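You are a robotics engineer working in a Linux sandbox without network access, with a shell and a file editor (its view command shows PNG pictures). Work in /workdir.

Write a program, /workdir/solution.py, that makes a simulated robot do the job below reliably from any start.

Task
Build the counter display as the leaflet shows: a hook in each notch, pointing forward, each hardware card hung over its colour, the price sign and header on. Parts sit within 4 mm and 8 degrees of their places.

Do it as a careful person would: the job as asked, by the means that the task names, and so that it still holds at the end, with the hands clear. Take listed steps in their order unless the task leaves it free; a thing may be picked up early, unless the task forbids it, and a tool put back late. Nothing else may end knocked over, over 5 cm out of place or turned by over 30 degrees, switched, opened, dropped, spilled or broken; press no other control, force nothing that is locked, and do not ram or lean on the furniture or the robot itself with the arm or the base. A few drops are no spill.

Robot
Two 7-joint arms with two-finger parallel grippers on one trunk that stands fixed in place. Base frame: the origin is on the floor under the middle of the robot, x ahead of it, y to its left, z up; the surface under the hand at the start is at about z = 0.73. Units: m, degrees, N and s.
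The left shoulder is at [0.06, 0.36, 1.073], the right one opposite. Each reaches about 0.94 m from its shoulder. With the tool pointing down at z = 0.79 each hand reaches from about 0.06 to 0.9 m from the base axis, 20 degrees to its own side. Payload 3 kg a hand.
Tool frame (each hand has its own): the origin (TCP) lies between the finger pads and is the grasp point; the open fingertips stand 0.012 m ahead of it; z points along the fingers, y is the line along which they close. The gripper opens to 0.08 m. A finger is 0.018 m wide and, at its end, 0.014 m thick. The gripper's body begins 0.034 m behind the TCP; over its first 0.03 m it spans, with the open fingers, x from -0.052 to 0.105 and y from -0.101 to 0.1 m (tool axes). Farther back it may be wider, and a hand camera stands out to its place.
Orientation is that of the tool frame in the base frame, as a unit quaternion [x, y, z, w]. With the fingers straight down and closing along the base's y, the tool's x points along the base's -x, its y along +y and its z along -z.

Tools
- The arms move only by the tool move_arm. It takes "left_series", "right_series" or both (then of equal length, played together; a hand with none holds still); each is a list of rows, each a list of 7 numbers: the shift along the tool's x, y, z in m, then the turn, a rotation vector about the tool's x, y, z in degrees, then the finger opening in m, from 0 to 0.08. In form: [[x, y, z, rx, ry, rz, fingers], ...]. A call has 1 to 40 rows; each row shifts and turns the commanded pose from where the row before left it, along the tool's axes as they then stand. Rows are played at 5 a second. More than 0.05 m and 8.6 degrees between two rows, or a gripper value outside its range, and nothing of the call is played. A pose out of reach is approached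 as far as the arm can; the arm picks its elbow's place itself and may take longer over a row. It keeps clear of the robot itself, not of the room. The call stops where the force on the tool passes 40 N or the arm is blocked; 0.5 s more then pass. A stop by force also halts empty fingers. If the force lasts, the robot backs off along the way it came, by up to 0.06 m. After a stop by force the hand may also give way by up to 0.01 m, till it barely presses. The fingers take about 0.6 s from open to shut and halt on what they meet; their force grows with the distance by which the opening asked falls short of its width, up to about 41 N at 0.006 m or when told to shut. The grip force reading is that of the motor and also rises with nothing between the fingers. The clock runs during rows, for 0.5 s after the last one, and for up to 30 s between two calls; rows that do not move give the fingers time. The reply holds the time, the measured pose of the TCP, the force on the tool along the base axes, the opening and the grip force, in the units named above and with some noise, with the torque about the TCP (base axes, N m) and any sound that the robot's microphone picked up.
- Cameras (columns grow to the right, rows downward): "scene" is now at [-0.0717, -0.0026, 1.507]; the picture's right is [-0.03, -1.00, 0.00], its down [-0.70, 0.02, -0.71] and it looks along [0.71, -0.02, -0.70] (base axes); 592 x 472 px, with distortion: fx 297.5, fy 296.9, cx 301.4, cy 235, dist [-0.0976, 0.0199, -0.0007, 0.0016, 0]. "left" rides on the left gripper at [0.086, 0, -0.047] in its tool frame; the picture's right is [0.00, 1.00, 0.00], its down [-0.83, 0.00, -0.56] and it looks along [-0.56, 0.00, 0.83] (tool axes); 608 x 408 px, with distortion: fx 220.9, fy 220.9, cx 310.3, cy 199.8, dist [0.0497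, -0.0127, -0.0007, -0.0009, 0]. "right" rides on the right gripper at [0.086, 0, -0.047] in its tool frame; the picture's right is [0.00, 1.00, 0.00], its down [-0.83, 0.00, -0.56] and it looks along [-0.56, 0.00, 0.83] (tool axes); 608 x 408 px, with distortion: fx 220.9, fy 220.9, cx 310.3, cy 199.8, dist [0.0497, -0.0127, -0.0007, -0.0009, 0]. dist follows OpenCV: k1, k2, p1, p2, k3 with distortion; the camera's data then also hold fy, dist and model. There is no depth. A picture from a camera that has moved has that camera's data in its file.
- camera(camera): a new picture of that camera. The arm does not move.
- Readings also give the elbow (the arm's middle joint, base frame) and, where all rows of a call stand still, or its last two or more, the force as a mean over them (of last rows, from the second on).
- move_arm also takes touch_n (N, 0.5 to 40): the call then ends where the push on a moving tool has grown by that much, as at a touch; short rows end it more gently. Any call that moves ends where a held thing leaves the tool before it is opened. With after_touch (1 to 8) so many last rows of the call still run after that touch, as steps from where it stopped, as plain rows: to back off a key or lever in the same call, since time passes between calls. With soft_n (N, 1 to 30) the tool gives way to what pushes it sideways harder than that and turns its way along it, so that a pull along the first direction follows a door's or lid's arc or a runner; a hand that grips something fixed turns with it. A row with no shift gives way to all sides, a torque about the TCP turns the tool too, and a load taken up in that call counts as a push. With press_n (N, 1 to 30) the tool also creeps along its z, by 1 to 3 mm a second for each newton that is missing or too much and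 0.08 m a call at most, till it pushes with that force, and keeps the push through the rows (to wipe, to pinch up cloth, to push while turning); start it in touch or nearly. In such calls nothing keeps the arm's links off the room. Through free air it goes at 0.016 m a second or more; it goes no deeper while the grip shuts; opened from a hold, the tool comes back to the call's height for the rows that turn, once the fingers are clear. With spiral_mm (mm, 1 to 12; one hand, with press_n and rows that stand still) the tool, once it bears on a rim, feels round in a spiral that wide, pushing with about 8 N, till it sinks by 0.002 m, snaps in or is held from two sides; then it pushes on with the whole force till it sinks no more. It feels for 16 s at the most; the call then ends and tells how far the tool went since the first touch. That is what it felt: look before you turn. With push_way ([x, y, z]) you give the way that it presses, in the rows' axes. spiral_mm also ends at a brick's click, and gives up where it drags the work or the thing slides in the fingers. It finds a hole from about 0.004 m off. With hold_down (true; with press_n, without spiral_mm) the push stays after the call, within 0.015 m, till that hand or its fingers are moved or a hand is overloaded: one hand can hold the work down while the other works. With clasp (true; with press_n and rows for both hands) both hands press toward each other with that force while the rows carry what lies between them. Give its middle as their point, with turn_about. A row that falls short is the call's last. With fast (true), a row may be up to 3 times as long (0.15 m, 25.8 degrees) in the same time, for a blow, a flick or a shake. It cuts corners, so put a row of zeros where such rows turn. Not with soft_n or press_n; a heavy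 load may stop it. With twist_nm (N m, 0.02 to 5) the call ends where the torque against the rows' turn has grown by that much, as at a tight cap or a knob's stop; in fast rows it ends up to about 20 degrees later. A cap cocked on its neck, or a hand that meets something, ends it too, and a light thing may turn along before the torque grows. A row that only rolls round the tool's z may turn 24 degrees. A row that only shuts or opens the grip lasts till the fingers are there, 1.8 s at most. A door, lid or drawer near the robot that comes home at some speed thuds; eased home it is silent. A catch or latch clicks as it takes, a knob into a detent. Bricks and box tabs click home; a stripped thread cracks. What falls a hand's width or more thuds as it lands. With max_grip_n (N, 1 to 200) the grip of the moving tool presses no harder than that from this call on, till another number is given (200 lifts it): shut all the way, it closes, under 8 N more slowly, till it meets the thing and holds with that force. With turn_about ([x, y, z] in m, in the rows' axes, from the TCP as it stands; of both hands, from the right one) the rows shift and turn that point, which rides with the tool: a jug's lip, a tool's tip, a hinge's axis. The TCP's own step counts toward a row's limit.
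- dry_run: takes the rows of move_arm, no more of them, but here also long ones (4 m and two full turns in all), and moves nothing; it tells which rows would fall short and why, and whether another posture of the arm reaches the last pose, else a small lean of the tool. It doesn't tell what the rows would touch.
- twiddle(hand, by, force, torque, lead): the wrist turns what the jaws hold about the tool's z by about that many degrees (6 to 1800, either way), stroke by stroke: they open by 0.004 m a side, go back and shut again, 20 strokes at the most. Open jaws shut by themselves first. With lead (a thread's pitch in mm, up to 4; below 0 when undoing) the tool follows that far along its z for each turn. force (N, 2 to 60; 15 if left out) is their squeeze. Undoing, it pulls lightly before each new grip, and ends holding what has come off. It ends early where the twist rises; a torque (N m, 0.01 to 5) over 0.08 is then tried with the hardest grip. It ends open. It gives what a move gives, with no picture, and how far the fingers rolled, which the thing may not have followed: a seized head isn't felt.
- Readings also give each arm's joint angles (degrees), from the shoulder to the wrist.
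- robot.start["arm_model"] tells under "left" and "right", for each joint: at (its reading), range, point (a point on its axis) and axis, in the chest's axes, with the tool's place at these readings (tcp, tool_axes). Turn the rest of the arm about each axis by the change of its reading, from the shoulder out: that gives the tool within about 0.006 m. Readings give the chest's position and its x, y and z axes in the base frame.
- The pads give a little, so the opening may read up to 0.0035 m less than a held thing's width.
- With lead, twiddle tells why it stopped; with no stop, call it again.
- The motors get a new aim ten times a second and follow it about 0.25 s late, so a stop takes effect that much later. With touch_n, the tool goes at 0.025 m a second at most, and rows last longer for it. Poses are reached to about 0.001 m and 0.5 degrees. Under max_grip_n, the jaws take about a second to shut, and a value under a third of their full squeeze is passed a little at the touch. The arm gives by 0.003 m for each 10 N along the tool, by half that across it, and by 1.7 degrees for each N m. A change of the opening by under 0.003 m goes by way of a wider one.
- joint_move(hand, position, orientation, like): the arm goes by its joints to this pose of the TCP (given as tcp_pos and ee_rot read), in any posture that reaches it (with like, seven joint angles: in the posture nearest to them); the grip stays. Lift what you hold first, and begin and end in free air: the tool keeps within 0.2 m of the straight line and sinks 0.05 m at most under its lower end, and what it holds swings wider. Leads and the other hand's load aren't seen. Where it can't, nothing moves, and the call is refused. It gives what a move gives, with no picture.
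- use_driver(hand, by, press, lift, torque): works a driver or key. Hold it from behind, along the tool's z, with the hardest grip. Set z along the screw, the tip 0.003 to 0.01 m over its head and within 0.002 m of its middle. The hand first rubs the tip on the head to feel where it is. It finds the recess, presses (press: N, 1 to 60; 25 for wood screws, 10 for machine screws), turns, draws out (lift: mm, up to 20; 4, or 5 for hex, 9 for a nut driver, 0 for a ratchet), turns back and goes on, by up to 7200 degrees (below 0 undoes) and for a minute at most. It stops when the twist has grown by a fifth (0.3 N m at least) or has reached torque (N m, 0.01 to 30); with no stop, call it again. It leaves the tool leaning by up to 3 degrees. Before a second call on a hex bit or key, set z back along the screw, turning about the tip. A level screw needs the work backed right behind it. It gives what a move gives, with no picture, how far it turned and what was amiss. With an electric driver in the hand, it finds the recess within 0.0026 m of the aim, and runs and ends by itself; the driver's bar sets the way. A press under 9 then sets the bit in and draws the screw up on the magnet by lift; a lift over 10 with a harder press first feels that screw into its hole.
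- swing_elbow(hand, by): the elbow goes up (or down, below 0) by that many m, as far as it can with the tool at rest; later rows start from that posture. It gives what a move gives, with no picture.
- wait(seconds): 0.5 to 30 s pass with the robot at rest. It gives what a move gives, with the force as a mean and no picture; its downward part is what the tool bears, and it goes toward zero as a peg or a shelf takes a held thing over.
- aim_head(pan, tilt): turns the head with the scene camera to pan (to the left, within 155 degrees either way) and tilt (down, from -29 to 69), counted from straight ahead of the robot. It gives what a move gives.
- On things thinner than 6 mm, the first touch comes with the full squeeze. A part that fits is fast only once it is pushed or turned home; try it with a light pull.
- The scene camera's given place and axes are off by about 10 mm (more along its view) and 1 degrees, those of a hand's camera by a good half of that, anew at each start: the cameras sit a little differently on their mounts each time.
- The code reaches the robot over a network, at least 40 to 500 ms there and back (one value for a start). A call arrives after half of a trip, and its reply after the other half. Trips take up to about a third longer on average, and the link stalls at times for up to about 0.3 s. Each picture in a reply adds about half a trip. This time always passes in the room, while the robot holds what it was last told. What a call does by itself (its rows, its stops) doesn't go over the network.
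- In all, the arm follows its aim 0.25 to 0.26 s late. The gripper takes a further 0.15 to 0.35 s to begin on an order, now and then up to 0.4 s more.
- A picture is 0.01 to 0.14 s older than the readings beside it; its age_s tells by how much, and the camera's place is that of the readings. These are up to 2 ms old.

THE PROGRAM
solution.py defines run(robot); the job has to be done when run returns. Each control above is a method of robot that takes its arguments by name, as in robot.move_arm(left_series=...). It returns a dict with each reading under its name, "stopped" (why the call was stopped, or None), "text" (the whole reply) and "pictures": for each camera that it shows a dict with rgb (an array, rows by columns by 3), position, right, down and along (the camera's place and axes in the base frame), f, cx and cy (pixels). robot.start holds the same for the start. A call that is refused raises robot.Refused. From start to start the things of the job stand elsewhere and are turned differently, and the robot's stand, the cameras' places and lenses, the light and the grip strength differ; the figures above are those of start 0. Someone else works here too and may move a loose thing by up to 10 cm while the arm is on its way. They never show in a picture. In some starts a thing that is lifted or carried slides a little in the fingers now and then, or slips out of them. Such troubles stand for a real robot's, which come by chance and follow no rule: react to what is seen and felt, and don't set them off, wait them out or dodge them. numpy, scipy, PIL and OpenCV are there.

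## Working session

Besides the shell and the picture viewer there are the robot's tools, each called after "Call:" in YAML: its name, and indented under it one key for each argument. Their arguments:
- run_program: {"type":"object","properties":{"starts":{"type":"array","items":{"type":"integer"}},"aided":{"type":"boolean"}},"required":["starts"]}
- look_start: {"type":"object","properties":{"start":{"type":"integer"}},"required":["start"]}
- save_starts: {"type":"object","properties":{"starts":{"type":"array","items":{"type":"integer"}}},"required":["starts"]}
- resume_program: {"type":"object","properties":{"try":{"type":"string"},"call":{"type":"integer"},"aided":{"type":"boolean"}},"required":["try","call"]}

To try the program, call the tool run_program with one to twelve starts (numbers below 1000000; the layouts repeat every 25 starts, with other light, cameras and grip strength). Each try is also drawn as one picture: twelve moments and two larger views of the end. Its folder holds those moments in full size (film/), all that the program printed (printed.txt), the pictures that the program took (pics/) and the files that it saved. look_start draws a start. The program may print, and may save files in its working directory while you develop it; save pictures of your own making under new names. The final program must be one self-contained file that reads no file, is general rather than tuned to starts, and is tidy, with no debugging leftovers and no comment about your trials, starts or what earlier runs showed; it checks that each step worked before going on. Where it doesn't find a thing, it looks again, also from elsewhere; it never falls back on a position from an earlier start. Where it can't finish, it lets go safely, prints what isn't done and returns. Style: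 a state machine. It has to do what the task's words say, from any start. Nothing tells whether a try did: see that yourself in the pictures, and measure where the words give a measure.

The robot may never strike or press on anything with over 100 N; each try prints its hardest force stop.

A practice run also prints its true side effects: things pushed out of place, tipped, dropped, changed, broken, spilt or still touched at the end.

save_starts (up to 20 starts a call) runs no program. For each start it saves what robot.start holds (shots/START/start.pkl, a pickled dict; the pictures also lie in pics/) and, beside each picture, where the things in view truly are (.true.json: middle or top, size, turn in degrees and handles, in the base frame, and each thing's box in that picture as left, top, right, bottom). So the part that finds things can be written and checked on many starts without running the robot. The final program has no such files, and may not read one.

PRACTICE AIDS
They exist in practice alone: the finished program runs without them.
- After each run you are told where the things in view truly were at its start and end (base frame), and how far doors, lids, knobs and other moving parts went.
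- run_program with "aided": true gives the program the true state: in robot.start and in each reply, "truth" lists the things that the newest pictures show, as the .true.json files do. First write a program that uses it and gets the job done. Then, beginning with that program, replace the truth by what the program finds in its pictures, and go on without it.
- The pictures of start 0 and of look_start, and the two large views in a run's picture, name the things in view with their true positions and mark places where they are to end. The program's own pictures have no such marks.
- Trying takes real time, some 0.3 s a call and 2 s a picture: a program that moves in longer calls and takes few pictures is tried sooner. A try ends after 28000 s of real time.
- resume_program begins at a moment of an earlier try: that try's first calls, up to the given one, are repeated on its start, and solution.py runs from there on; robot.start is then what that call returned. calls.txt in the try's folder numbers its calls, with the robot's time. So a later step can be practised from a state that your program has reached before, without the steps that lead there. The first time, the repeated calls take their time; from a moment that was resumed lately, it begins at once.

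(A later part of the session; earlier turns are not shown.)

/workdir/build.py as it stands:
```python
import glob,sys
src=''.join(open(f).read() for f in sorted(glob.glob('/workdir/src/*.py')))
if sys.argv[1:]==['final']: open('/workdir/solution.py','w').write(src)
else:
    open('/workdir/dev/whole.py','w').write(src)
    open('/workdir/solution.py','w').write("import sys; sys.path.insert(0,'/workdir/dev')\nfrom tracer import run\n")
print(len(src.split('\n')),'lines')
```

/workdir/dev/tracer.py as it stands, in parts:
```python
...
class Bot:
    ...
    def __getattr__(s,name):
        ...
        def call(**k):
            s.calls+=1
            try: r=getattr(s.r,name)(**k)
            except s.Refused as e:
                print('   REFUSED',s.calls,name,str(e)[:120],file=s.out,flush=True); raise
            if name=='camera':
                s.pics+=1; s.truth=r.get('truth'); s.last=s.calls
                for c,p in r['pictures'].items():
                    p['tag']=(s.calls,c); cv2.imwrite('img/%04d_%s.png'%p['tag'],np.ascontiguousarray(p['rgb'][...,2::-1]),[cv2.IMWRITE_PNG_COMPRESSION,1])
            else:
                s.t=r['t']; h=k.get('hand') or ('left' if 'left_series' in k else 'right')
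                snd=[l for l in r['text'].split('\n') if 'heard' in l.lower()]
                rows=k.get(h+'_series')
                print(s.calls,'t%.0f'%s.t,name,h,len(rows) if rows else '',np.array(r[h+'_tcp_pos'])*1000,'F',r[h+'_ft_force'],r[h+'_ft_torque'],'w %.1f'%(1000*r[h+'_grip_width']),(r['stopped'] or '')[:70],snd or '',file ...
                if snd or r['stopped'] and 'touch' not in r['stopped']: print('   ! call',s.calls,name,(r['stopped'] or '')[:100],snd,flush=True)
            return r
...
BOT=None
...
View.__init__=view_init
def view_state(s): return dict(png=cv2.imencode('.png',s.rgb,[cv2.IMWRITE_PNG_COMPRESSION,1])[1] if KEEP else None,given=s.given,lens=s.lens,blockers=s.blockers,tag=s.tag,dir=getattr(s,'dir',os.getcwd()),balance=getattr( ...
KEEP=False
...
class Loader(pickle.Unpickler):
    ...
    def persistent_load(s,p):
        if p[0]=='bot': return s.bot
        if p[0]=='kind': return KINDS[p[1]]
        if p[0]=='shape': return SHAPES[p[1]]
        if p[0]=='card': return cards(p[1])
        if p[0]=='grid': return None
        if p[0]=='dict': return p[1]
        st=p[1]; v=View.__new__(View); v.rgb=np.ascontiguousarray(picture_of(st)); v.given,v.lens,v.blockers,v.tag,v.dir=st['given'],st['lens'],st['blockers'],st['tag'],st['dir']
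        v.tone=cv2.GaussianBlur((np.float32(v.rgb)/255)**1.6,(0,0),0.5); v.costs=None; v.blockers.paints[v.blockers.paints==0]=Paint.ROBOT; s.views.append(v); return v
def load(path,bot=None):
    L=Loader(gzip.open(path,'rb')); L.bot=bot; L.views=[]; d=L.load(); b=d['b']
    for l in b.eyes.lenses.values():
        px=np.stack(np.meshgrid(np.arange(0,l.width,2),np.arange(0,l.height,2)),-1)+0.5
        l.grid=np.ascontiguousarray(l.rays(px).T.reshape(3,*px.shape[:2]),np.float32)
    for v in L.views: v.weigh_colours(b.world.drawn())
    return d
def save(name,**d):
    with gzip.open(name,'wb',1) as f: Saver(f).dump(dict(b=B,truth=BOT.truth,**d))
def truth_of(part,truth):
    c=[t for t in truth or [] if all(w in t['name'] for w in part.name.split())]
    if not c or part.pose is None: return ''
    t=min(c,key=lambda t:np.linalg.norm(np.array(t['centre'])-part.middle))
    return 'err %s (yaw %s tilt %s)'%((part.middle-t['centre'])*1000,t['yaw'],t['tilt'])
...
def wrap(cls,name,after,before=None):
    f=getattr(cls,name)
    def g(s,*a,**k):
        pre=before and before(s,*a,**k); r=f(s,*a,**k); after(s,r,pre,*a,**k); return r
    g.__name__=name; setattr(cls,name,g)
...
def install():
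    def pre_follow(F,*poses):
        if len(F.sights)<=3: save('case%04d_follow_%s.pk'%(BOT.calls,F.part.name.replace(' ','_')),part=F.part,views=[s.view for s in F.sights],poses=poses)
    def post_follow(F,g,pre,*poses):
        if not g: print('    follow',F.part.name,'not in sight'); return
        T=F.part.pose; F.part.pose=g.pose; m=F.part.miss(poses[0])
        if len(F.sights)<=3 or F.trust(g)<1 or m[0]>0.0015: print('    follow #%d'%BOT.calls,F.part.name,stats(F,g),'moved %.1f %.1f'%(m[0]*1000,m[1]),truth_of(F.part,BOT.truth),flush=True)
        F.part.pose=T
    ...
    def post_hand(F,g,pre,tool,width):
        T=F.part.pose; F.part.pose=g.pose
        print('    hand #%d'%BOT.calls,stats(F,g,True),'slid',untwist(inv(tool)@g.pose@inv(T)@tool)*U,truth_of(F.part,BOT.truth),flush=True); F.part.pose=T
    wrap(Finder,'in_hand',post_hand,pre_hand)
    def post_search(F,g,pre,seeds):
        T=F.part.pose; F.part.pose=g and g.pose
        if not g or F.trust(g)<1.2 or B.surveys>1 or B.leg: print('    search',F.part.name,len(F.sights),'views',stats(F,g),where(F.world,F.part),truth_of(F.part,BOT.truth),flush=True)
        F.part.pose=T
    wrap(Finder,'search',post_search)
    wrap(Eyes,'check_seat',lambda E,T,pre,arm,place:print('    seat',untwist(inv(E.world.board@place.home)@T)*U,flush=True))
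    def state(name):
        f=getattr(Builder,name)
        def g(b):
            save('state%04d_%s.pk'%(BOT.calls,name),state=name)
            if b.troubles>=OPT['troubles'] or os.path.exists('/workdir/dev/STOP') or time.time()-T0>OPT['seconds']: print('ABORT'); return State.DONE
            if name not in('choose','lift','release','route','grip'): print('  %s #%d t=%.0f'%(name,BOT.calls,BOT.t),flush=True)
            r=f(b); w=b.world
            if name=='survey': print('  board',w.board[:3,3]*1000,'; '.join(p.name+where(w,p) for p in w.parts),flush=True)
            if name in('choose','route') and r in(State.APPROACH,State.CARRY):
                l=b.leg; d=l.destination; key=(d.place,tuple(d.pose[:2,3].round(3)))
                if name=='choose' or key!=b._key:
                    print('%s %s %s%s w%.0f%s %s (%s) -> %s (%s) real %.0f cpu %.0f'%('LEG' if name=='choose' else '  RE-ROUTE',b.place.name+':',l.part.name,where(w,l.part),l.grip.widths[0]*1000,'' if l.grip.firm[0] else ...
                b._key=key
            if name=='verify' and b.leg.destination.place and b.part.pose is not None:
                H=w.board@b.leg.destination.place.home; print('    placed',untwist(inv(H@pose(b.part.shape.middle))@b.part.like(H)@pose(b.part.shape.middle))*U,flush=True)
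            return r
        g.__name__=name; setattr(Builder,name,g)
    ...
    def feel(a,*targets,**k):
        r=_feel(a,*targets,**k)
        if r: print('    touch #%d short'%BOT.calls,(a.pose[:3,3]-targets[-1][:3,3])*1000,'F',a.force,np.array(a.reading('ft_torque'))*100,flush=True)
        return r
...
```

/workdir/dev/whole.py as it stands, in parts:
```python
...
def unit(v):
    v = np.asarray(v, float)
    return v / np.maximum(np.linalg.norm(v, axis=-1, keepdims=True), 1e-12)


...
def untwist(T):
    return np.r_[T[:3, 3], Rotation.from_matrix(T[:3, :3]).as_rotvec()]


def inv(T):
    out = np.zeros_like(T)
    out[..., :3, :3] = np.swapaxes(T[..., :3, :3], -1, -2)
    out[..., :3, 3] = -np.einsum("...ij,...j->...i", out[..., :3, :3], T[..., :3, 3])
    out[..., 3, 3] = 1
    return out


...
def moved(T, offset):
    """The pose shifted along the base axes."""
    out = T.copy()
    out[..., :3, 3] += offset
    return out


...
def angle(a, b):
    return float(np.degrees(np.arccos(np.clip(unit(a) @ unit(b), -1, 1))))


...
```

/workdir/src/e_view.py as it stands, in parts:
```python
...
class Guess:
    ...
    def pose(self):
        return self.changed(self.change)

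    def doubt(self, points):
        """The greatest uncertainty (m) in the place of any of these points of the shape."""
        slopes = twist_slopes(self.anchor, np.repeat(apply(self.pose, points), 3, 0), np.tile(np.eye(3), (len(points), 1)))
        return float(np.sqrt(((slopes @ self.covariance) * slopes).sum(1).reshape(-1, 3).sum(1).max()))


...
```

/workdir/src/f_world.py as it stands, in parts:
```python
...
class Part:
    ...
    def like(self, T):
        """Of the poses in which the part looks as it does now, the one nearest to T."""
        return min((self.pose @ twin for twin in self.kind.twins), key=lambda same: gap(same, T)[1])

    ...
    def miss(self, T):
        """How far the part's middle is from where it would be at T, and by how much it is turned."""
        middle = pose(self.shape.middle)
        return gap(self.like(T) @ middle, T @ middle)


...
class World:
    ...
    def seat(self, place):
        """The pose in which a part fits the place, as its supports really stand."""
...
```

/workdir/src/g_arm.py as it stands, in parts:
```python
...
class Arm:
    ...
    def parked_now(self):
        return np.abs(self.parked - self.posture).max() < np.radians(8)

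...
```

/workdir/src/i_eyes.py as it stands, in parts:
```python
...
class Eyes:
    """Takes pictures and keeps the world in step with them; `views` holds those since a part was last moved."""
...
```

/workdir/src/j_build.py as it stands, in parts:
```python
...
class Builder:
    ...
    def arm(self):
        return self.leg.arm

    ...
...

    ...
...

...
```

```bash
              ((90, 130, 330), (70, 100, 0), -X), ((-150, 80, 330), (-120, 80, 0), -X), ((-170, 200, 300), (50, 150, 0), X),
              ((-50, 20, 300), (0, 220, 0), Y)]
CLOSE_VIEWS = [((30, 130, 170), (55, 20, 16), -Y), ((30, 20, 190), (55, 20, 16), -X), ((-20, -40, 160), (55, 40, 16), X + Y)]
SIGHT_WAYS = np.array([(turn(Z, round_about) @ turn(Y, -up))[:3, 0]
                       for up in (5, 20, 35, 50, 65, 80) for round_about in range(0, 360, 20)])
SIGHT_FRAMES = np.array([[frame(0, -way, np.cross(way, Z)) @ turn(Z, roll) for roll in range(0, 360, 45)] for way in SIGHT_WAYS])


class Eyes:
    """Takes pictures and keeps the world in step with them; `views` holds those since a part was last moved."""

    def __init__(self, rig):
        self.rig, self.world, self.views = rig, rig.world, []
        pictures = rig.readings["pictures"]
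        self.lenses = {camera: Lens(picture) for camera, picture in pictures.items()}
        self.mounts = {arm: inv(arm.pose) @ given_pose(pictures[arm.side]) for arm in rig.arms}
        self.random = np.random.default_rng(0)

    def picture(self, camera, blockers):
        view = View(self.rig.robot.camera(camera=camera)["pictures"][camera], self.lenses[camera], blockers)
        view.weigh_colours(self.world.drawn())
        return view

    def shoot(self, arm):
        view = self.picture(arm.side, finger_boxes(arm.width).carried(arm.pose) + arm.other.body())
        self.views = self.views[-19:] + [view]
        return view

    def glance(self, arm):
        """Fresh views: from a working arm, whose readings set the frame, and from the other one if that is watching."""
        self.views = []
        self.shoot(arm).play = 0.1
        if not arm.other.parked_now():
            self.shoot(arm.other).play = 4

    def point(self, arm, cameras, shunned=Boxes()):
        """Bring a hand's camera to the first of these poses that the arm can get to; tells whether there was one."""
        tools = cameras @ inv(self.mounts[arm])
        tools = tools[np.isfinite(arm.chain.ease(tools))]
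        obstacles = self.world.obstacles() + arm.other.body() + shunned
        batches = (some[arm.hand().gaps(some, obstacles, 0.03) > 0.018][:24] for some in np.array_split(tools, 1 + len(tools) // 50))
        reached = (arm.reach(some[:, None], obstacles) for some in batches if len(some))
        for posture in itertools.islice((q for postures, costs in reached for q in postures[costs < 2.5][:2, 0]), 4):
            way = arm.route(posture)
            if way is not None:
                arm.follow(way)
                return True
        return False

    def tour(self, stops, scatter=0.0):
        """Take a picture with each hand from each of the stops, or from as near to it as there is room."""
        for arm in self.rig.arms:
            mirror = np.array([1, arm.outward[1], 1])
            for eye, target, down in stops:
                eye, target = apply(self.world.board, np.array([eye, target]) * mirror / 1000)
                eye += scatter * self.random.uniform(-1, 1, 3) * (1, 1, 0)
                home = unit((arm.chain.shoulder - eye) * (1, 1, 0))
                shifts = sorted((rise * Z + pull * home for rise in np.arange(0, 0.1, 0.015) for pull in np.arange(0, 0.2, 0.02)),
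                                key=np.linalg.norm)
                if self.point(arm, np.array([frame(eye + v, target - eye - v, np.cross(down * mirror, target - eye - v))
                                             for v in shifts])):
                    self.shoot(arm)
            arm.park()

    def vantages(self, arm, points, distance, screens, across):
        """Camera poses and their merits, the best first: from where the points are in sight and have not been seen yet.

        `across` is a line along which a look would tell most, if there is one."""
        middle = points.mean(0)
        earlier = [view.eye - middle for view in self.views if view.project(middle)[1]]
        novelty = [min([angle(way, other) for other in earlier if np.linalg.norm(other) < 1.6 * distance] + [50]) / 50
                   for way in SIGHT_WAYS]
        in_sight = [1 - screens.hide(points, middle + distance * way).mean() for way in SIGHT_WAYS]
        merits = 3 * np.array(in_sight) + 1.5 * np.array(novelty) + 0.5 * SIGHT_WAYS[:, 2] + np.abs(SIGHT_WAYS @ across)
        further = np.array([1, 1.25, 1.55])[:, None, None]
        cameras = (SIGHT_FRAMES @ np.array([shift(z=-distance * factor) for factor in further.ravel()])[:, None, None])
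        cameras = moved(cameras.reshape(-1, 4, 4), middle)
        tools = cameras @ inv(self.mounts[arm])
        merits = (np.broadcast_to(merits[:, None] - 1.5 * further, (3, *SIGHT_FRAMES.shape[:2])).ravel() + arm.chain.ease(tools)
                  + 0.15 * np.einsum("nij,ij->n", tools[:, :3, :3], arm.pose[:3, :3])
                  - np.linalg.norm(tools[:, :3, 3] - arm.pose[:3, 3], axis=1))
        order = np.argsort(-merits)[:900]
        return cameras[order], merits[order]

    def look_at(self, points, distance, part=None, busy=None):
        """Take one more picture of the points, which may lie on a part; a busy arm stays where it is meanwhile."""
        screens = (self.world.drawn(part) + (busy.body() if busy else Boxes())).grown(-0.002)
        options = [(arm, *self.vantages(arm, points, distance, screens, 0 * Z)) for arm in self.rig.arms if arm is not busy]
        for arm, cameras, _ in sorted(options, key=lambda option: -option[2][0]):
            if not busy:
                arm.other.park()
            if self.point(arm, cameras, busy.body().grown(0.02) if busy else Boxes()):
                self.shoot(arm)
                break

    def look_at_part(self, part, busy=None):
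        self.look_at(part.marks(), 0.12 + 0.4 * np.ptp(part.shape.corners), part, busy)

    def watch(self, arm, site, room):
        """Bring the other hand's camera to where it sees the held part and its site, but keeps out of the room."""
        part = arm.load
        screens = (self.world.drawn(part) + arm.body()).grown(-0.002)
        cameras, _ = self.vantages(arm.other, np.vstack([part.marks(), part.marks(site.pose)]),
                                   0.15 + 0.3 * np.ptp(part.shape.corners), screens, arm.pose[:3, 1])
        self.point(arm.other, cameras, room.grown(0.015))

    def find_board(self):
        """Find the plinth roughly: with the head's camera, turned this way and that, or else with a hand's."""
        level = TABLE_HEIGHT - BOARD.low[2] + (PLINTH_TOP + 1) / 1000
        for pan, tilt in ((0, 45), (0, 35), (20, 45), (-20, 45), (0, 58)):
            self.rig.ask("aim_head", pan=pan, tilt=tilt)
            found = find_patches(self.picture("scene", Boxes()), level)
            if found:
                return found[0]
        for arm, ahead in itertools.product(self.rig.arms, (0.75, 0.6, 0.9)):
            eye, target = np.array([0.45, 0, 1.15]) + 0.1 * arm.outward, np.array([ahead, 0, level])
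            arm.other.park()
            found = self.point(arm, frame(eye, target - eye, -Y)[None]) and find_patches(self.shoot(arm), level)
            if found:
                return found[0]
        raise Trouble("the plinth is nowhere to be seen")

    def calibrate(self, roughly):
        """Find where the board lies and how the hands' cameras sit, from the plinth in all the views."""
        if roughly:
            level = apply(self.world.board, Z * (PLINTH_TOP + 1) / 1000)[2]
            sightings = [(view, *patch) for view in self.views for found in [find_patches(view, level)] if found for patch in found[1]]
            if min(sum(view.lens is self.lenses[arm.side] for view, _, _ in sightings) for arm in self.rig.arms) < 8:
                self.world.board = None
                raise Trouble("the hands' cameras see too little of the plinth")
            self.world.board = align_patches(self.world.board, sightings)
        plinth = Guess(PLINTH, self.world.board, spread_of(5, (0.01, 0.01, 1)))
        adjust([plinth], self.views, self.world.shown(), lenses=[self.lenses[arm.side] for arm in self.rig.arms])
        self.world.board = self.world.plinth = plinth.pose
        for view in self.views:
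            view.weigh_colours(self.world.drawn())

    def first_survey(self, scatter):
        """Find the board, the leaflet and the parts, and how the cameras sit."""
        if self.world.board is None:
            self.world.board = self.find_board()
        self.views = []
        self.tour(HIGH_VIEWS, scatter)
        self.calibrate(roughly=True)
        self.world.leaflet.pose = Finder(self.world, self.world.leaflet, self.views).leaflet().pose
        doubtful = self.seek_lost()
        self.tour(CLOSE_VIEWS)
        self.calibrate(roughly=False)
        for part in self.world.known(self.world.leaflet):
            self.confirm(part)
        for part in doubtful:
            self.inspect(part)
        self.world.take_stock()

    def survey(self, scatter):
        """Look over the whole table again."""
        self.views = []
        self.tour(HIGH_VIEWS, scatter)
        self.update(self.world.known(self.world.leaflet))

    def look_around(self, point):
        """Look at the surroundings of a point, and at the board below it, from three sides."""
        self.views = []
        below = np.r_[point[:2], self.world.board[2, 3] + 0.01]
        ring = np.array([below + 0.07 * turn(Z, degrees)[:3, 0] for degrees in range(0, 360, 30)] + 4 * [point])
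        for _ in range(3):
            self.look_at(ring, 0.22)
        self.update([part for part in self.world.known(self.world.leaflet) if part.solid.distance(ring).min() < 0.06])

    def update(self, parts):
        """Check those of the parts that the views show, and seek all that are lost."""
        unsure = [part for part in parts if Finder(self.world, part, self.views).shows() and not self.confirm(part)]
        doubtful = self.seek_lost()
        for part in unsure:
            self.locate(part)
        for part in doubtful:
            self.inspect(part)
        self.world.take_stock()

    def confirm(self, part, *other_poses, least=0.0):
        """Whether the views bear out that the part is about where it is thought to be; if so, its pose is refined."""
        finder = Finder(self.world, part, self.views)
        guess = finder.follow(*other_poses)
        if not guess:
            return False
        doubt = guess.doubt(part.shape.corners)
        has_moved = np.linalg.norm(part.marks(guess.pose) - part.marks(), axis=1).max() > 0.003 + doubt
        if finder.trust(guess) < (1 if has_moved else least):
            return False
        if has_moved or doubt < 0.0015:
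            part.pose = guess.pose
        return True

    def locate(self, part, *other_poses, busy=None):
        """Make sure where a part is: in doubt with more looks, and then by a search. It is lost if that fails."""
        for least in (0.3, 0.1):
            if self.confirm(part, *other_poses, least=least):
                return
            self.look_at_part(part, busy)
        if not self.confirm(part, *other_poses):
            self.search(part)

    def search(self, part):
        """Seek a part all over the views; tells how far the find is to be trusted."""
        finder = Finder(self.world, part, self.views)
        seats = [self.world.seat(place) for place in self.world.places
                 if place.takes(part) and place.carried() and place.part in (None, part)]
        guess = finder.search([T for T in (part.pose, part.last_seen) if T is not None][:1] + seats + finder.seeds(10))
        if guess:
            part.pose = guess.pose
        else:
            self.world.lose(part)
        return finder.trust(guess)

    def seek_lost(self):
        """Seek the lost parts; gives the finds that are in doubt."""
        return [part for part in self.world.parts if part.pose is None and 0 < self.search(part) < 1]

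    def inspect(self, part):
        """Have a closer look at a part, from two sides, and fit it afresh."""
        for _ in range(2):
            self.look_at_part(part)
        self.search(part)

    def gauge(self, place, guesses):
        """Fit the plinth, what carries a place and these guesses (by part) to the views, and the views to each other."""
        for part in (support.part for support in place.supports):
            guesses = {**guesses, part: Guess(part.shape, part.pose, spread_of(1, 1 if part.kind is HOOK else 0.3))}
        plinth = Guess(PLINTH, self.world.board, spread_of((1.2, 1.2, 0.8), 0.15), self.world.board @ place.home)
        self.views = adjust([plinth, *guesses.values()], self.views, self.world.shown(*guesses))
        self.world.plinth = plinth.pose
        for part, guess in guesses.items():
            part.pose = guess.pose

    def check_hold(self, arm, place=None):
        """Measure how the held part sits in the fingers, and where a place is; tells how far the part has slid."""
        part, before = arm.load, arm.load.pose
        self.glance(arm)
        if place:
            self.gauge(place, {})
        finder = Finder(self.world, part, self.views)
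        guess = finder.in_hand(arm.pose, arm.grip.widths[0])
        if finder.trust(guess) > (0.5 if len(self.views) == 1 else -0.3):
            part.pose = guess.pose
        if place:
            self.gauge(place, {part: pinched(part.shape, part.pose, arm.pose, 1)})
        arm.hold(part, arm.grip, inv(part.pose) @ arm.pose)
        return part.miss(before)

    def sits_well(self, part, place, strictly):
        """Whether the views show a part in its place; strictly, with some of the tolerance to spare."""
        self.gauge(place, {part: Finder(self.world, part, []).loosely(part.pose, 1)})
        seat = self.world.seat(place)
        if not strictly:
            return within(part.miss(seat), *TOLERANCE)
        sideways = abs(apply(inv(seat), part.middle)[1])
        return within(part.miss(seat), *np.multiply(TOLERANCE, 0.75)) and (part.kind is not POST or sideways < 0.0015)
EOF
cat > src/j_build.py <<'EOF'


# ---------------------------------------------------------------- the job

State = enum.Enum("State", "SURVEY SEARCH CHOOSE APPROACH GRIP LIFT ROUTE CARRY WATCH ALIGN INSERT SET_DOWN RELEASE "
                           "VERIFY RECOVER INSPECT FINISH DONE")

MOST_SETBACKS, MOST_TROUBLES, MOST_SEARCHES, MOST_ROUTES = 24, 40, 4, 6
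NUDGES = np.array([(0, 0), (0, 0), (1, 0), (-1, 0), (0, 1), (0, -1), (2, 0), (-2, 0), (1, 1), (-1, -1), (1, -1), (-1, 1)]) * 1.2


class Builder:
    """The state machine. Each state is a method that does one step, checks it and names the next state."""

    def __init__(self, robot):
        self.world = World()
        self.rig = Rig(robot, self.world)
        self.eyes, self.strategy = Eyes(self.rig), Strategy(self.rig)
        self.plan = self.leg = self.way_out = None
        self.surveys = self.searches = self.troubles = self.routes = self.nudges = 0
        self.inspected = False

    def run(self, state=State.SURVEY):
        while state is not State.DONE:
            try:
                state = getattr(self, state.name.lower())()
            except Trouble as trouble:
                print(f"{state.name.lower()}: {trouble}")
                self.troubles += 1
                state = State.DONE if state is State.FINISH else State.RECOVER if self.troubles < MOST_TROUBLES else State.FINISH
        undone = [place.name for place in self.world.places if not place.part]
        print("Not done: " + ", ".join(undone) if undone else "The display is built.")

    @property
    def arm(self):
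        return self.leg.arm

    @property
    def part(self):
        return self.leg.part

    @property
    def place(self):
        return self.leg.destination.place

    def survey(self):
        for arm in self.rig.arms:
            arm.park()
        self.surveys += 1
        look = self.eyes.first_survey if self.world.leaflet.pose is None else self.eyes.survey
        look(scatter=0.05 * (self.surveys > 1))
        return State.CHOOSE

    def search(self):
        """Seek the lost parts: first round where they were last seen, then all over the table."""
        self.searches += 1
        lost = [part for part in self.world.parts if part.pose is None and part.last_seen is not None and not part.missing]
        if self.searches > 1 or not lost:
            return State.SURVEY
        self.eyes.look_around(apply(lost[0].last_seen, lost[0].shape.middle))
        return State.CHOOSE

    def choose(self):
        self.leg = None
        lost = [part for part in self.world.parts if part.pose is None and not part.missing]
        if lost and self.searches < MOST_SEARCHES:
            return State.SEARCH
        for part in lost:
            part.missing = True
        self.searches = self.routes = self.nudges = 0
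        due = next((place for place in self.world.places if not place.part and place.carried()
                    and place.setbacks < MOST_SETBACKS), None)
        if due is None:
            return State.FINISH if self.inspected else State.INSPECT
        errand = self.strategy.errand(due)
        due.setbacks += 1 if errand else MOST_SETBACKS // 2
        if not errand:
            return State.SURVEY
        self.plan, self.leg = errand
        self.inspected = False
        return State.APPROACH

    def missed(self, why):
        self.part.misses.append(self.leg.grip.takes[0])
        return Trouble(f"the {self.part.name} {why}")

    def approach(self):
        """Bring the open hand up to the part, and see that the part is where it was thought to be."""
        arm, part, grip, expected = self.arm, self.part, self.leg.grip, self.part.pose
        arm.other.park()
        postures, costs = arm.reach(site_of(self.world, part).paths(grip.takes), self.world.obstacles(part))
        if not np.isfinite(costs[0]):
            raise self.missed("is out of reach")
        arm.fingers(grip.spans[0] + 2 * FINGER_SPARE)
        arm.travel(postures[0, 0])
        self.eyes.glance(arm)
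        self.eyes.locate(part, busy=arm)
        if part.pose is None or not within(part.miss(expected), 0.0035, 6):
            self.world.take_stock()
            return State.CHOOSE
        arm.other.park()
        if arm.feel(part.pose @ grip.takes[0] @ shift(z=-0.028)):
            raise self.missed("is not free to be taken")
        self.eyes.shoot(arm).play = 0.1
        if not self.eyes.confirm(part, least=-0.6) or not within(part.miss(expected), 0.005, 9):
            raise self.missed("is not where it was")
        return State.GRIP

    def grip(self):
        arm, part, grip = self.arm, self.part, self.leg.grip
        target = part.pose @ grip.takes[0]
        if arm.feel(target @ shift(z=-0.004)) or arm.feel(target, step=0.0013, force=3):
            if (inv(target) @ arm.pose)[2, 3] < -0.003:
                raise self.missed("is not free to be taken")
            arm.glide(arm.pose @ shift(z=-0.0004))
        else:
            arm.settle(target, 0.0005)
        arm.fingers(0)
        width = arm.width
        if not -0.0037 < width - grip.widths[0] < 0.002 or width < 0.4 * grip.widths[0]:
            arm.fingers(max(grip.spans[0], width) + 2 * FINGER_SPARE)
            raise self.missed(f"is not in the fingers as it should be: they stand at {1000 * width:.1f} mm")
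        self.way_out = site_of(self.world, part).way
        self.world.vacate(part)
        arm.hold(part, grip, grip.poses[0] @ shift(z=(inv(target) @ arm.pose)[2, 3]))
        return State.LIFT

    def lift(self):
        start = self.arm.pose
        if self.arm.feel(*[moved(start, offset) for offset in self.way_out], force=10):
            self.arm.feel(start)
            self.arm.release()
            raise self.missed("is caught on something")
        self.eyes.check_hold(self.arm)
        return State.ROUTE

    def route(self):
        """See where the part can go as it now sits in the fingers; after many attempts, any free spot will do."""
        self.routes += 1
        planner = self.strategy.planner(self.part)
        errand = first_of([functools.partial(planner.onward, self.leg.destination), self.plan] * (self.routes <= MOST_ROUTES)
                          + [planner.anywhere] * (self.routes <= MOST_ROUTES + 3))
        if not errand:
            self.let_go(self.arm)
            raise Trouble(f"there is nowhere to bring the {self.part.name}")
        self.leg = errand[1]
        return State.CARRY

    def carry(self):
        self.arm.other.park()
        self.arm.travel(self.leg.postures[-1])
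        if not within(self.eyes.check_hold(self.arm), 0.003, 5):
            return State.ROUTE
        return State.WATCH if self.place else State.SET_DOWN

    def watch(self):
        """Let the other hand look on while the part goes in."""
        arm, site = self.arm, self.leg.destination
        room = sum((arm.links(q) + arm.hand().carried(T) for q, T in zip(self.leg.postures, site.paths(arm.grip.poses)[0])), Boxes())
        self.eyes.watch(arm, site, room)
        return State.ALIGN if within(self.eyes.check_hold(arm, self.place), 0.003, 5) else State.ROUTE

    def tool_for(self, offset):
        """The tool's pose with the held part at this offset from its seat, and nudged as it is to be by now."""
        nudge = NUDGES[self.nudges % len(NUDGES)] @ np.diag(self.place.play)[self.place.play > 0]
        return self.part.nearest(self.world.seat(self.place) @ pose(offset + nudge)) @ self.arm.grip.poses[0]

    def back_out(self, way):
        """Draw the part out of its place along what is left of this way."""
        depth = np.linalg.norm(self.arm.pose[:3, 3] - self.tool_for(0)[:3, 3])
        self.arm.feel(*[self.tool_for(offset) for offset in way if np.linalg.norm(offset) > depth], force=15)

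    def align(self):
        """Line the part up with its place by sight, just before it would touch."""
        arm, mouth = self.arm, self.place.way[-2]
        if not arm.feel(self.tool_for(mouth)):
            arm.settle(self.tool_for(mouth))
            if within(self.eyes.check_hold(arm, self.place), 0.003, 5):
                arm.settle(self.tool_for(mouth))
                return State.INSERT
        self.back_out(self.place.way)
        return State.ROUTE

    def insert(self):
        """Feel the part in, and see that it is in; if it meets a rim, try a little to the side."""
        arm, place = self.arm, self.place
        arm.feel(*[self.tool_for(offset) for offset in (*place.way[-3::-1], Z * (place.drop or -0.004))], step=0.0015, force=4)
        if gap(arm.pose, self.tool_for(Z * place.drop))[0] < 0.0045:
            self.eyes.check_hold(arm, place)
            if within(self.part.miss(self.world.seat(place) @ shift(z=place.drop)), 0.0045, 7):
                return State.RELEASE
        self.back_out(place.way[:-1])
        self.nudges += 1
        if self.nudges >= len(NUDGES):
            raise self.missed("does not go into its place")
        return State.ALIGN

    def set_down(self):
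        target = self.leg.destination.pose @ self.arm.grip.poses[0]
        if not self.arm.feel(moved(target, 0.005 * Z), force=3):
            self.arm.feel(moved(target, -0.015 * Z), step=0.0013, force=2.5)
        return State.RELEASE

    def release(self):
        self.arm.release()
        if self.arm.withdraw(STANDOFF):
            raise Trouble("the hand has met something as it drew back")
        return State.VERIFY

    def verify(self):
        """See that the part has come to rest where it should."""
        part, place, let_go = self.part, self.place, self.part.pose
        self.eyes.glance(self.arm)
        if place:
            part.pose = part.nearest(self.world.seat(place))
            self.eyes.gauge(place, {})
        self.eyes.locate(part, let_go)
        if part.pose is None:
            raise Trouble(f"the {part.name} is not where it was let go")
        if place:
            place.tries += 1
            well = self.eyes.sits_well(part, place, place.tries < 3)
            if not well:
                self.eyes.look_at_part(part)
                well = self.eyes.sits_well(part, place, place.tries < 3)
            self.world.take_stock()
            place.part = part if well and place.carried() else None
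            if not place.part:
                print(f"the {part.name} sits badly and is taken again")
        return State.CHOOSE

    def recover(self):
        """Get the hands free, with any part set down, and have a fresh look."""
        leg = self.leg
        if leg and leg.arm.load:
            if self.place:
                self.back_out(self.place.way)
            self.routes = max(self.routes, MOST_ROUTES)
            return State.ROUTE
        self.leg = None
        if self.world.leaflet.pose is None:
            return State.SURVEY
        if leg and not leg.arm.parked_now():
            leg.arm.withdraw(0.05)
            if leg.part.pose is not None:
                self.eyes.look_around(leg.part.middle)
        return State.CHOOSE

    def let_go(self, arm):
        """Lower the held part till it touches, and open the fingers."""
        part = arm.load
        arm.feel(moved(arm.pose, Z * (TABLE_HEIGHT - apply(part.pose, part.shape.corners)[:, 2].min())), force=3)
        arm.release()
        self.world.lose(part)

    def inspect(self):
        """Look the finished display over."""
        self.eyes.views = []
        for side in (1, 1, -1, -1):
            self.eyes.look_at(apply(self.world.board, [(0.04, side * y, z) for y in (0.03, 0.1, 0.15) for z in (0.05, 0.13, 0.19)]), 0.22)
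        self.eyes.update([place.part for place in self.world.places if place.part])
        for place in self.world.places:
            if place.part and place.kind is CARD and not self.eyes.sits_well(place.part, place, strictly=False):
                place.part = None
        self.inspected = True
        return State.CHOOSE

    def finish(self):
        for arm in self.rig.arms:
            if arm.load:
                self.let_go(arm)
                arm.withdraw(STANDOFF)
        for arm in self.rig.arms:
            arm.park()
        return State.DONE


def run(robot):
    Builder(robot).run()
EOF
python - <<'EOF'
def sub(path, old, new):
    s=open(path).read(); assert s.count(old)==1,(path,old[:60]); open(path,'w').write(s.replace(old,new))
sub('/workdir/src/f_world.py','''    def miss(self, T):
''','''    def nearest(self, T):
        """Of the poses in which the part would look as at T, the one nearest to its own."""
        return min((T @ twin for twin in self.kind.twins), key=lambda same: gap(same, self.pose)[1])

    def miss(self, T):
''')
EOF
python build.py; cat dev/t_plan.py dev/fake.py | head -150
```

```text
2503 lines
from fake import *
import os
def layout(n):
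    w=World(); rig=Rig(Fake(n),w); load_truth(w,truth(n)); f='/workdir/dev/lay%d.pkl'%n
    if os.path.exists(f):
        w.board,w.leaflet.pose,ps=pickle.load(open(f,'rb'))
        for p,T in zip(w.parts,ps): p.pose=T
    else: w.leaflet.pose=w.board@shift(0.215,0.03,-0.004)@turn(Y,30)
    for a in rig.arms: rig.readings[a.side+'_joint angles']=np.degrees(a.parked)
    return w,rig
def loc(w,x): return '(%d,%d)'%tuple((apply(inv(w.board),x)*1000).round()[:2])
if __name__=='__main__':
  for n in map(int,sys.argv[1:]):
    w,rig=layout(n); B=w.board; out=[]; t0=time.time(); S=Strategy(rig); skip=set(); legs=0
    for it in range(26):
        place=next((p for p in w.places if not p.part and p not in skip),None)
        if not place: break
        e=S.errand(place)
        if not e: out.append('NONE '+place.name); skip.add(place); continue
        leg=e[1]; p=leg.part; d=leg.destination; legs+=1
        old=w.place_of(p)
        if old: old.part=None
        if d.place is not place:
            out.append('%s%s%s>%s'%(p.name,loc(w,p.middle),'' if leg.grip.firm[0] else '~' if np.allclose(leg.grip.takes,leg.grip.poses) else '~~',d.place.name if d.place else loc(w,apply(d.pose,p.shape.middle))))
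        p.pose=d.pose
        if d.place: d.place.part=p
    print(n,'%.0fs'%(time.time()-t0),legs,'legs;','; '.join(out),flush=True)
from common import *
import json,numpy as np
G=load_src(); globals().update(G)
np.set_printoptions(precision=3,suppress=True,linewidth=160)
class Fake:
    class Refused(Exception): pass
    def __init__(s,n): s.start=pickle.load(open(f'/workdir/shots/{n}/start.pkl','rb'))
def truth(s):
    out={}
    for c in ['scene','left','right']:
        for t in json.load(open(f'/workdir/shots/{s}/pics/000_{c}.true.json'))['things']: out[t['name'],tuple(t['centre'])]=t
    return list(out.values())
def truth_pose(t):
    n,c,yaw=t['name'],np.array(t['centre']),t['yaw']; T=pose(c)@turn(Z,yaw+90)
    if 'hook' in n:
        if t['tilt']>60: T=pose(c)@turn(Z,yaw+90)@turn(X,90)
        return T@pose(-HOOK.shape.middle*[1,0,1])
    if 'card' in n: return T@turn(Y,-90) if t['tilt']>45 else T
    k={'display post':POST,'price sign':PRICE,'display crossbar':CROSSBAR,'header sign':HEADER}[n]
    return T@pose(-k.shape.middle)
def load_truth(world,tr):
    used=set()
    for t in tr:
        if t['name']=='counter display board': world.board=shift(t['centre'][0],t['centre'][1],0.74)
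        for p in world.parts:
            if p not in used and all(w in t['name'] for w in p.name.split()):
                p.pose=truth_pose(t); used.add(p); break
def lean(T):
    z=T[:3,2]; return 'tilt %.0f az %.0f cam_z %+.2f'%(np.degrees(np.arccos(-z[2])),np.degrees(np.arctan2(z[1],z[0])),T[2,0])
def show(leg):
    if not leg: return 'NONE'
    s='%s w%.0f sc %.2f | '%(leg.arm.side,leg.width*1000,leg.score)+str((leg.grip[:3,3]*1000).round().astype(int))
    if leg.source: s+=' from '+lean(leg.source.pose@leg.grip)+' '+str(np.degrees(leg.fetch[1]).round().astype(int))
    s+=' to '+leg.destination.kind+str(leg.destination.pose[:3,3])+lean(leg.destination.pose@leg.grip)+' '+str(np.degrees(leg.bring[1]).round().astype(int))
    return s+('\n      then '+show(leg.sequel) if leg.sequel else '')
def sites(kind,T,way): return [Site(T@t,way,'place') for t in kind.twins]
```

```bash
cd /workdir && python - <<'EOF'
def sub(path, old, new):
    s=open(path).read(); assert s.count(old)==1,(path,old[:60]); open(path,'w').write(s.replace(old,new))
sub('src/j_build.py','''                self.back_out(self.place.way)
            self.routes''','''                self.back_out(self.place.way)
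            leg.arm.feel(moved(leg.arm.pose, 0.02 * Z))
            self.routes''')
T='dev/tracer.py'
sub(T,"blockers=s.blockers,tag","blockers=s.blockers,play=s.play,tag")
sub(T,"v.costs=None; v.blockers","v.costs=None; v.play=st.get('play',1.0); v.blockers")
sub(T,'''        if len(F.sights)<=3: save('case%04d_follow_%s.pk'%(BOT.calls,F.part.name.replace(' ','_')),part=F.part,views=[s.view for s in F.sights],poses=poses)''',
'''        if len(F.sights)<=6: save('case%04d_follow_%s.pk'%(BOT.calls,F.part.name.replace(' ','_')),part=F.part,views=[s.view for s in F.sights],poses=poses)''')
sub(T,"m=F.part.miss(poses[0])","m=F.part.miss(T)")
sub(T,"print('    follow #%d'%BOT.calls,F.part.name,","print('    follow #%d'%BOT.calls,F.part.name,'%dv'%len(F.sights),")
sub(T,"print('    hand #%d'%BOT.calls,","print('    hand #%d'%BOT.calls,'%dv'%len(F.sights),")
sub(T,'''    wrap(Eyes,'check_seat',lambda E,T,pre,arm,place:print('    seat',untwist(inv(E.world.board@place.home)@T)*U,flush=True))
''','''    def post_gauge(E,r,pre,place,guesses):
        for part in guesses:
            S=E.world.seat(place); M=pose(part.shape.middle)
            print('    gauge %dv seat'%len(E.views),untwist(inv(E.world.board@place.home)@S)*U,'part-seat',untwist(inv(S@M)@part.like(S)@M)*U,'d %.1f'%(1000*guesses[part].doubt(part.shape.corners)),truth_of(part,BOT.truth),flush=True)
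    wrap(Eyes,'gauge',post_gauge)
    def post_watch(E,r,pre,arm,site,room):
        if arm.other.parked_now(): print('    NO OBSERVER',flush=True); return
        v=(arm.other.pose@E.mounts[arm.other])[:3,3]-arm.load.middle
        print('    observer dist %.0f elev %.0f az %.0f along-y %.2f'%(1000*np.linalg.norm(v),90-angle(v,Z),np.degrees(np.arctan2(v[1],v[0])),abs(unit(v)@arm.pose[:3,1])),flush=True)
    wrap(Eyes,'watch',post_watch)
    _shoot=Eyes.glance
    def glance(E,arm):
        _shoot(E,arm)
    def errand(S,r,pre,place): B._due=place.name; r or print('NO ERRAND for',place.name,flush=True)
    wrap(Strategy,'errand',errand)
''')
sub(T,'''    _shoot=Eyes.glance
    def glance(E,arm):
        _shoot(E,arm)
''','')
sub(T,"b.place.name+':'","b._due+':'")
sub(T,'''            if name=='verify' and b.leg.destination.place and b.part.pose is not None:
                H=w.board@b.leg.destination.place.home; print('    placed',untwist(inv(H@pose(b.part.shape.middle))@b.part.like(H)@pose(b.part.shape.middle))*U,flush=True)
''','')
sub(T,"if name not in('choose','lift','release','route','grip')","if name not in('choose','lift','release','route','grip','align','insert')")
sub(T,"if snd or r['stopped'] and 'touch' not in r['stopped']","if snd or r['stopped'] and 'changed by as much' not in r['stopped']")
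# keep truth of all things seen lately (each picture only lists those in view)
sub(T,"s.pics+=1; s.truth=r.get('truth'); s.last=s.calls","s.pics+=1; s.truth=(r.get('truth') or [])+([t for t in s.truth or [] if t not in (r.get('truth') or [])] if getattr(s,'last',-9)==s.calls-1 else []); s.last=s.calls")
sub('dev/t_plan.py',"    for a in rig.arms: rig","    w.plinth=w.board\n    for a in rig.arms: rig")
EOF
python build.py; cat dev/f4.py dev/common.py; cat dev/f1.py | head -60
```

```text
2504 lines
from f2 import *
def find_leaflet(w,V):
    g=Finder(w,w.leaflet,V).leaflet(); w.leaflet.pose=g.pose; return g
def err(tw,p):
    c=[q for q in tw.parts if q.name==p.name and q.pose is not None]
    if not c: return 'no truth',999
    q=min(c,key=lambda q:np.linalg.norm(q.middle-p.middle))
    d=(p.middle-q.middle)*1000; a=min(gap(q.pose@t,p.pose)[1] for t in p.kind.twins)*(abs(p.pose[2,:3]).max()>0.99)
    if p.kind is CARD: a=min(a,180-a)
    if p.kind is HOOK and abs(q.pose[2,1])>0.9: a=0; d=d*0.2
    return '%s %.0fdeg'%(d.round(1),a),np.linalg.norm(d)+a/3
VERB=os.environ.get('VERB')
if __name__=='__main__':
  for n in ([int(a) for a in sys.argv[1:]] or NUMS):
    tw,w,V=ready(n); t0=time.time(); g=find_leaflet(w,V); print(n,'leaflet %.2f'%(g.edge_support/g.edge_length)); ims=[]
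    for p in w.parts:
        t=time.time(); F=Finder(w,p,V); seeds=F.seeds(10); t1=time.time(); g=F.search(seeds)
        if g is None: print('  ',p.name,'none',len(seeds)); continue
        p.pose=g.pose; e,bad=err(tw,p)
        if bad>4 or VERB: print('   %-12s gain/area %.2f area %5.0f edge %.2f doubt %.2f up %s %s %.1f+%.1fs'%(p.name,g.gain/g.area,g.area,g.edge_support/max(g.edge_length,1),1000*g.doubt(p.shape.corners),p.pose[2,:3].round(2),e,t1-t,time.time()-t1),'<<<' if bad>4 else '',flush=True)
        for s,_ in F.best_sights(p.pose,2): ims.append(overlay2(s.view,[(p.shape,p.pose)],3 if p.kind in(HOOK,CARD,PRICE) else 1,(260,260)))
    mont(ims,7,'/workdir/v/f%d.png'%n); pickle.dump((w.board,w.leaflet.pose,[p.pose for p in w.parts]),open('/workdir/dev/lay%d.pkl'%(n%25),'wb'))
import sys,glob,pickle,re,json,time
def load_src(*names):
    g={}
    for f in sorted(glob.glob('/workdir/src/*.py')):
        if not names or f.split('/')[-1][0] in names:
            exec(compile(open(f).read(),f,'exec'),g)
    return g
from data import *
U=np.array([1000]*3+[57.3]*3)
def calibrate(n):
    tw,V,lenses=load_set(n); w=World(); B=tw.board; sc=V[0]; V=V[1:]
    sc.weigh_colours(Boxes()); f=find_patches(sc,0.757)
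    s='scene %s'%(None if not f else (len(f[1]),(untwist(inv(B)@f[0])*U)[[0,1,5]].round()),)
    w.board=f[0] if f else B; obs=[]; cnt=''
    for v in V:
        v.weigh_colours(w.drawn()); f=find_patches(v,0.757); cnt+=str(len(f[1]) if f else 0)
        if f: obs+=[(v,p,c) for p,c in f[1]]
    w.board=align_patches(w.board,obs); s+=' %s BA %s'%(cnt,(untwist(inv(B)@w.board)*U)[[0,1,2,5]].round(1))
    g=Guess(PLINTH,w.board,spread_of(5,(0.01,0.01,1))); adjust([g],V,Boxes(),lenses=[lenses['left'],lenses['right']]); w.board=g.pose
    s+=' edges %s sup %.2f'%((untwist(inv(B)@w.board)*U)[[0,1,2,5]].round(1),g.edge_support/g.edge_length)
    for v in V: v.weigh_colours(w.drawn())
    return tw,w,V,lenses,s
if __name__=='__main__':
    out={}
    for n in NUMS:
        t=time.time(); tw,w,V,lenses,s=calibrate(n); print(n,s,'%.1fs'%(time.time()-t),flush=True); out[n]=(w.board,{h:l.correction for h,l in lenses.items()})
    pickle.dump(out,open('/workdir/dev/cal.pkl','wb'))
```

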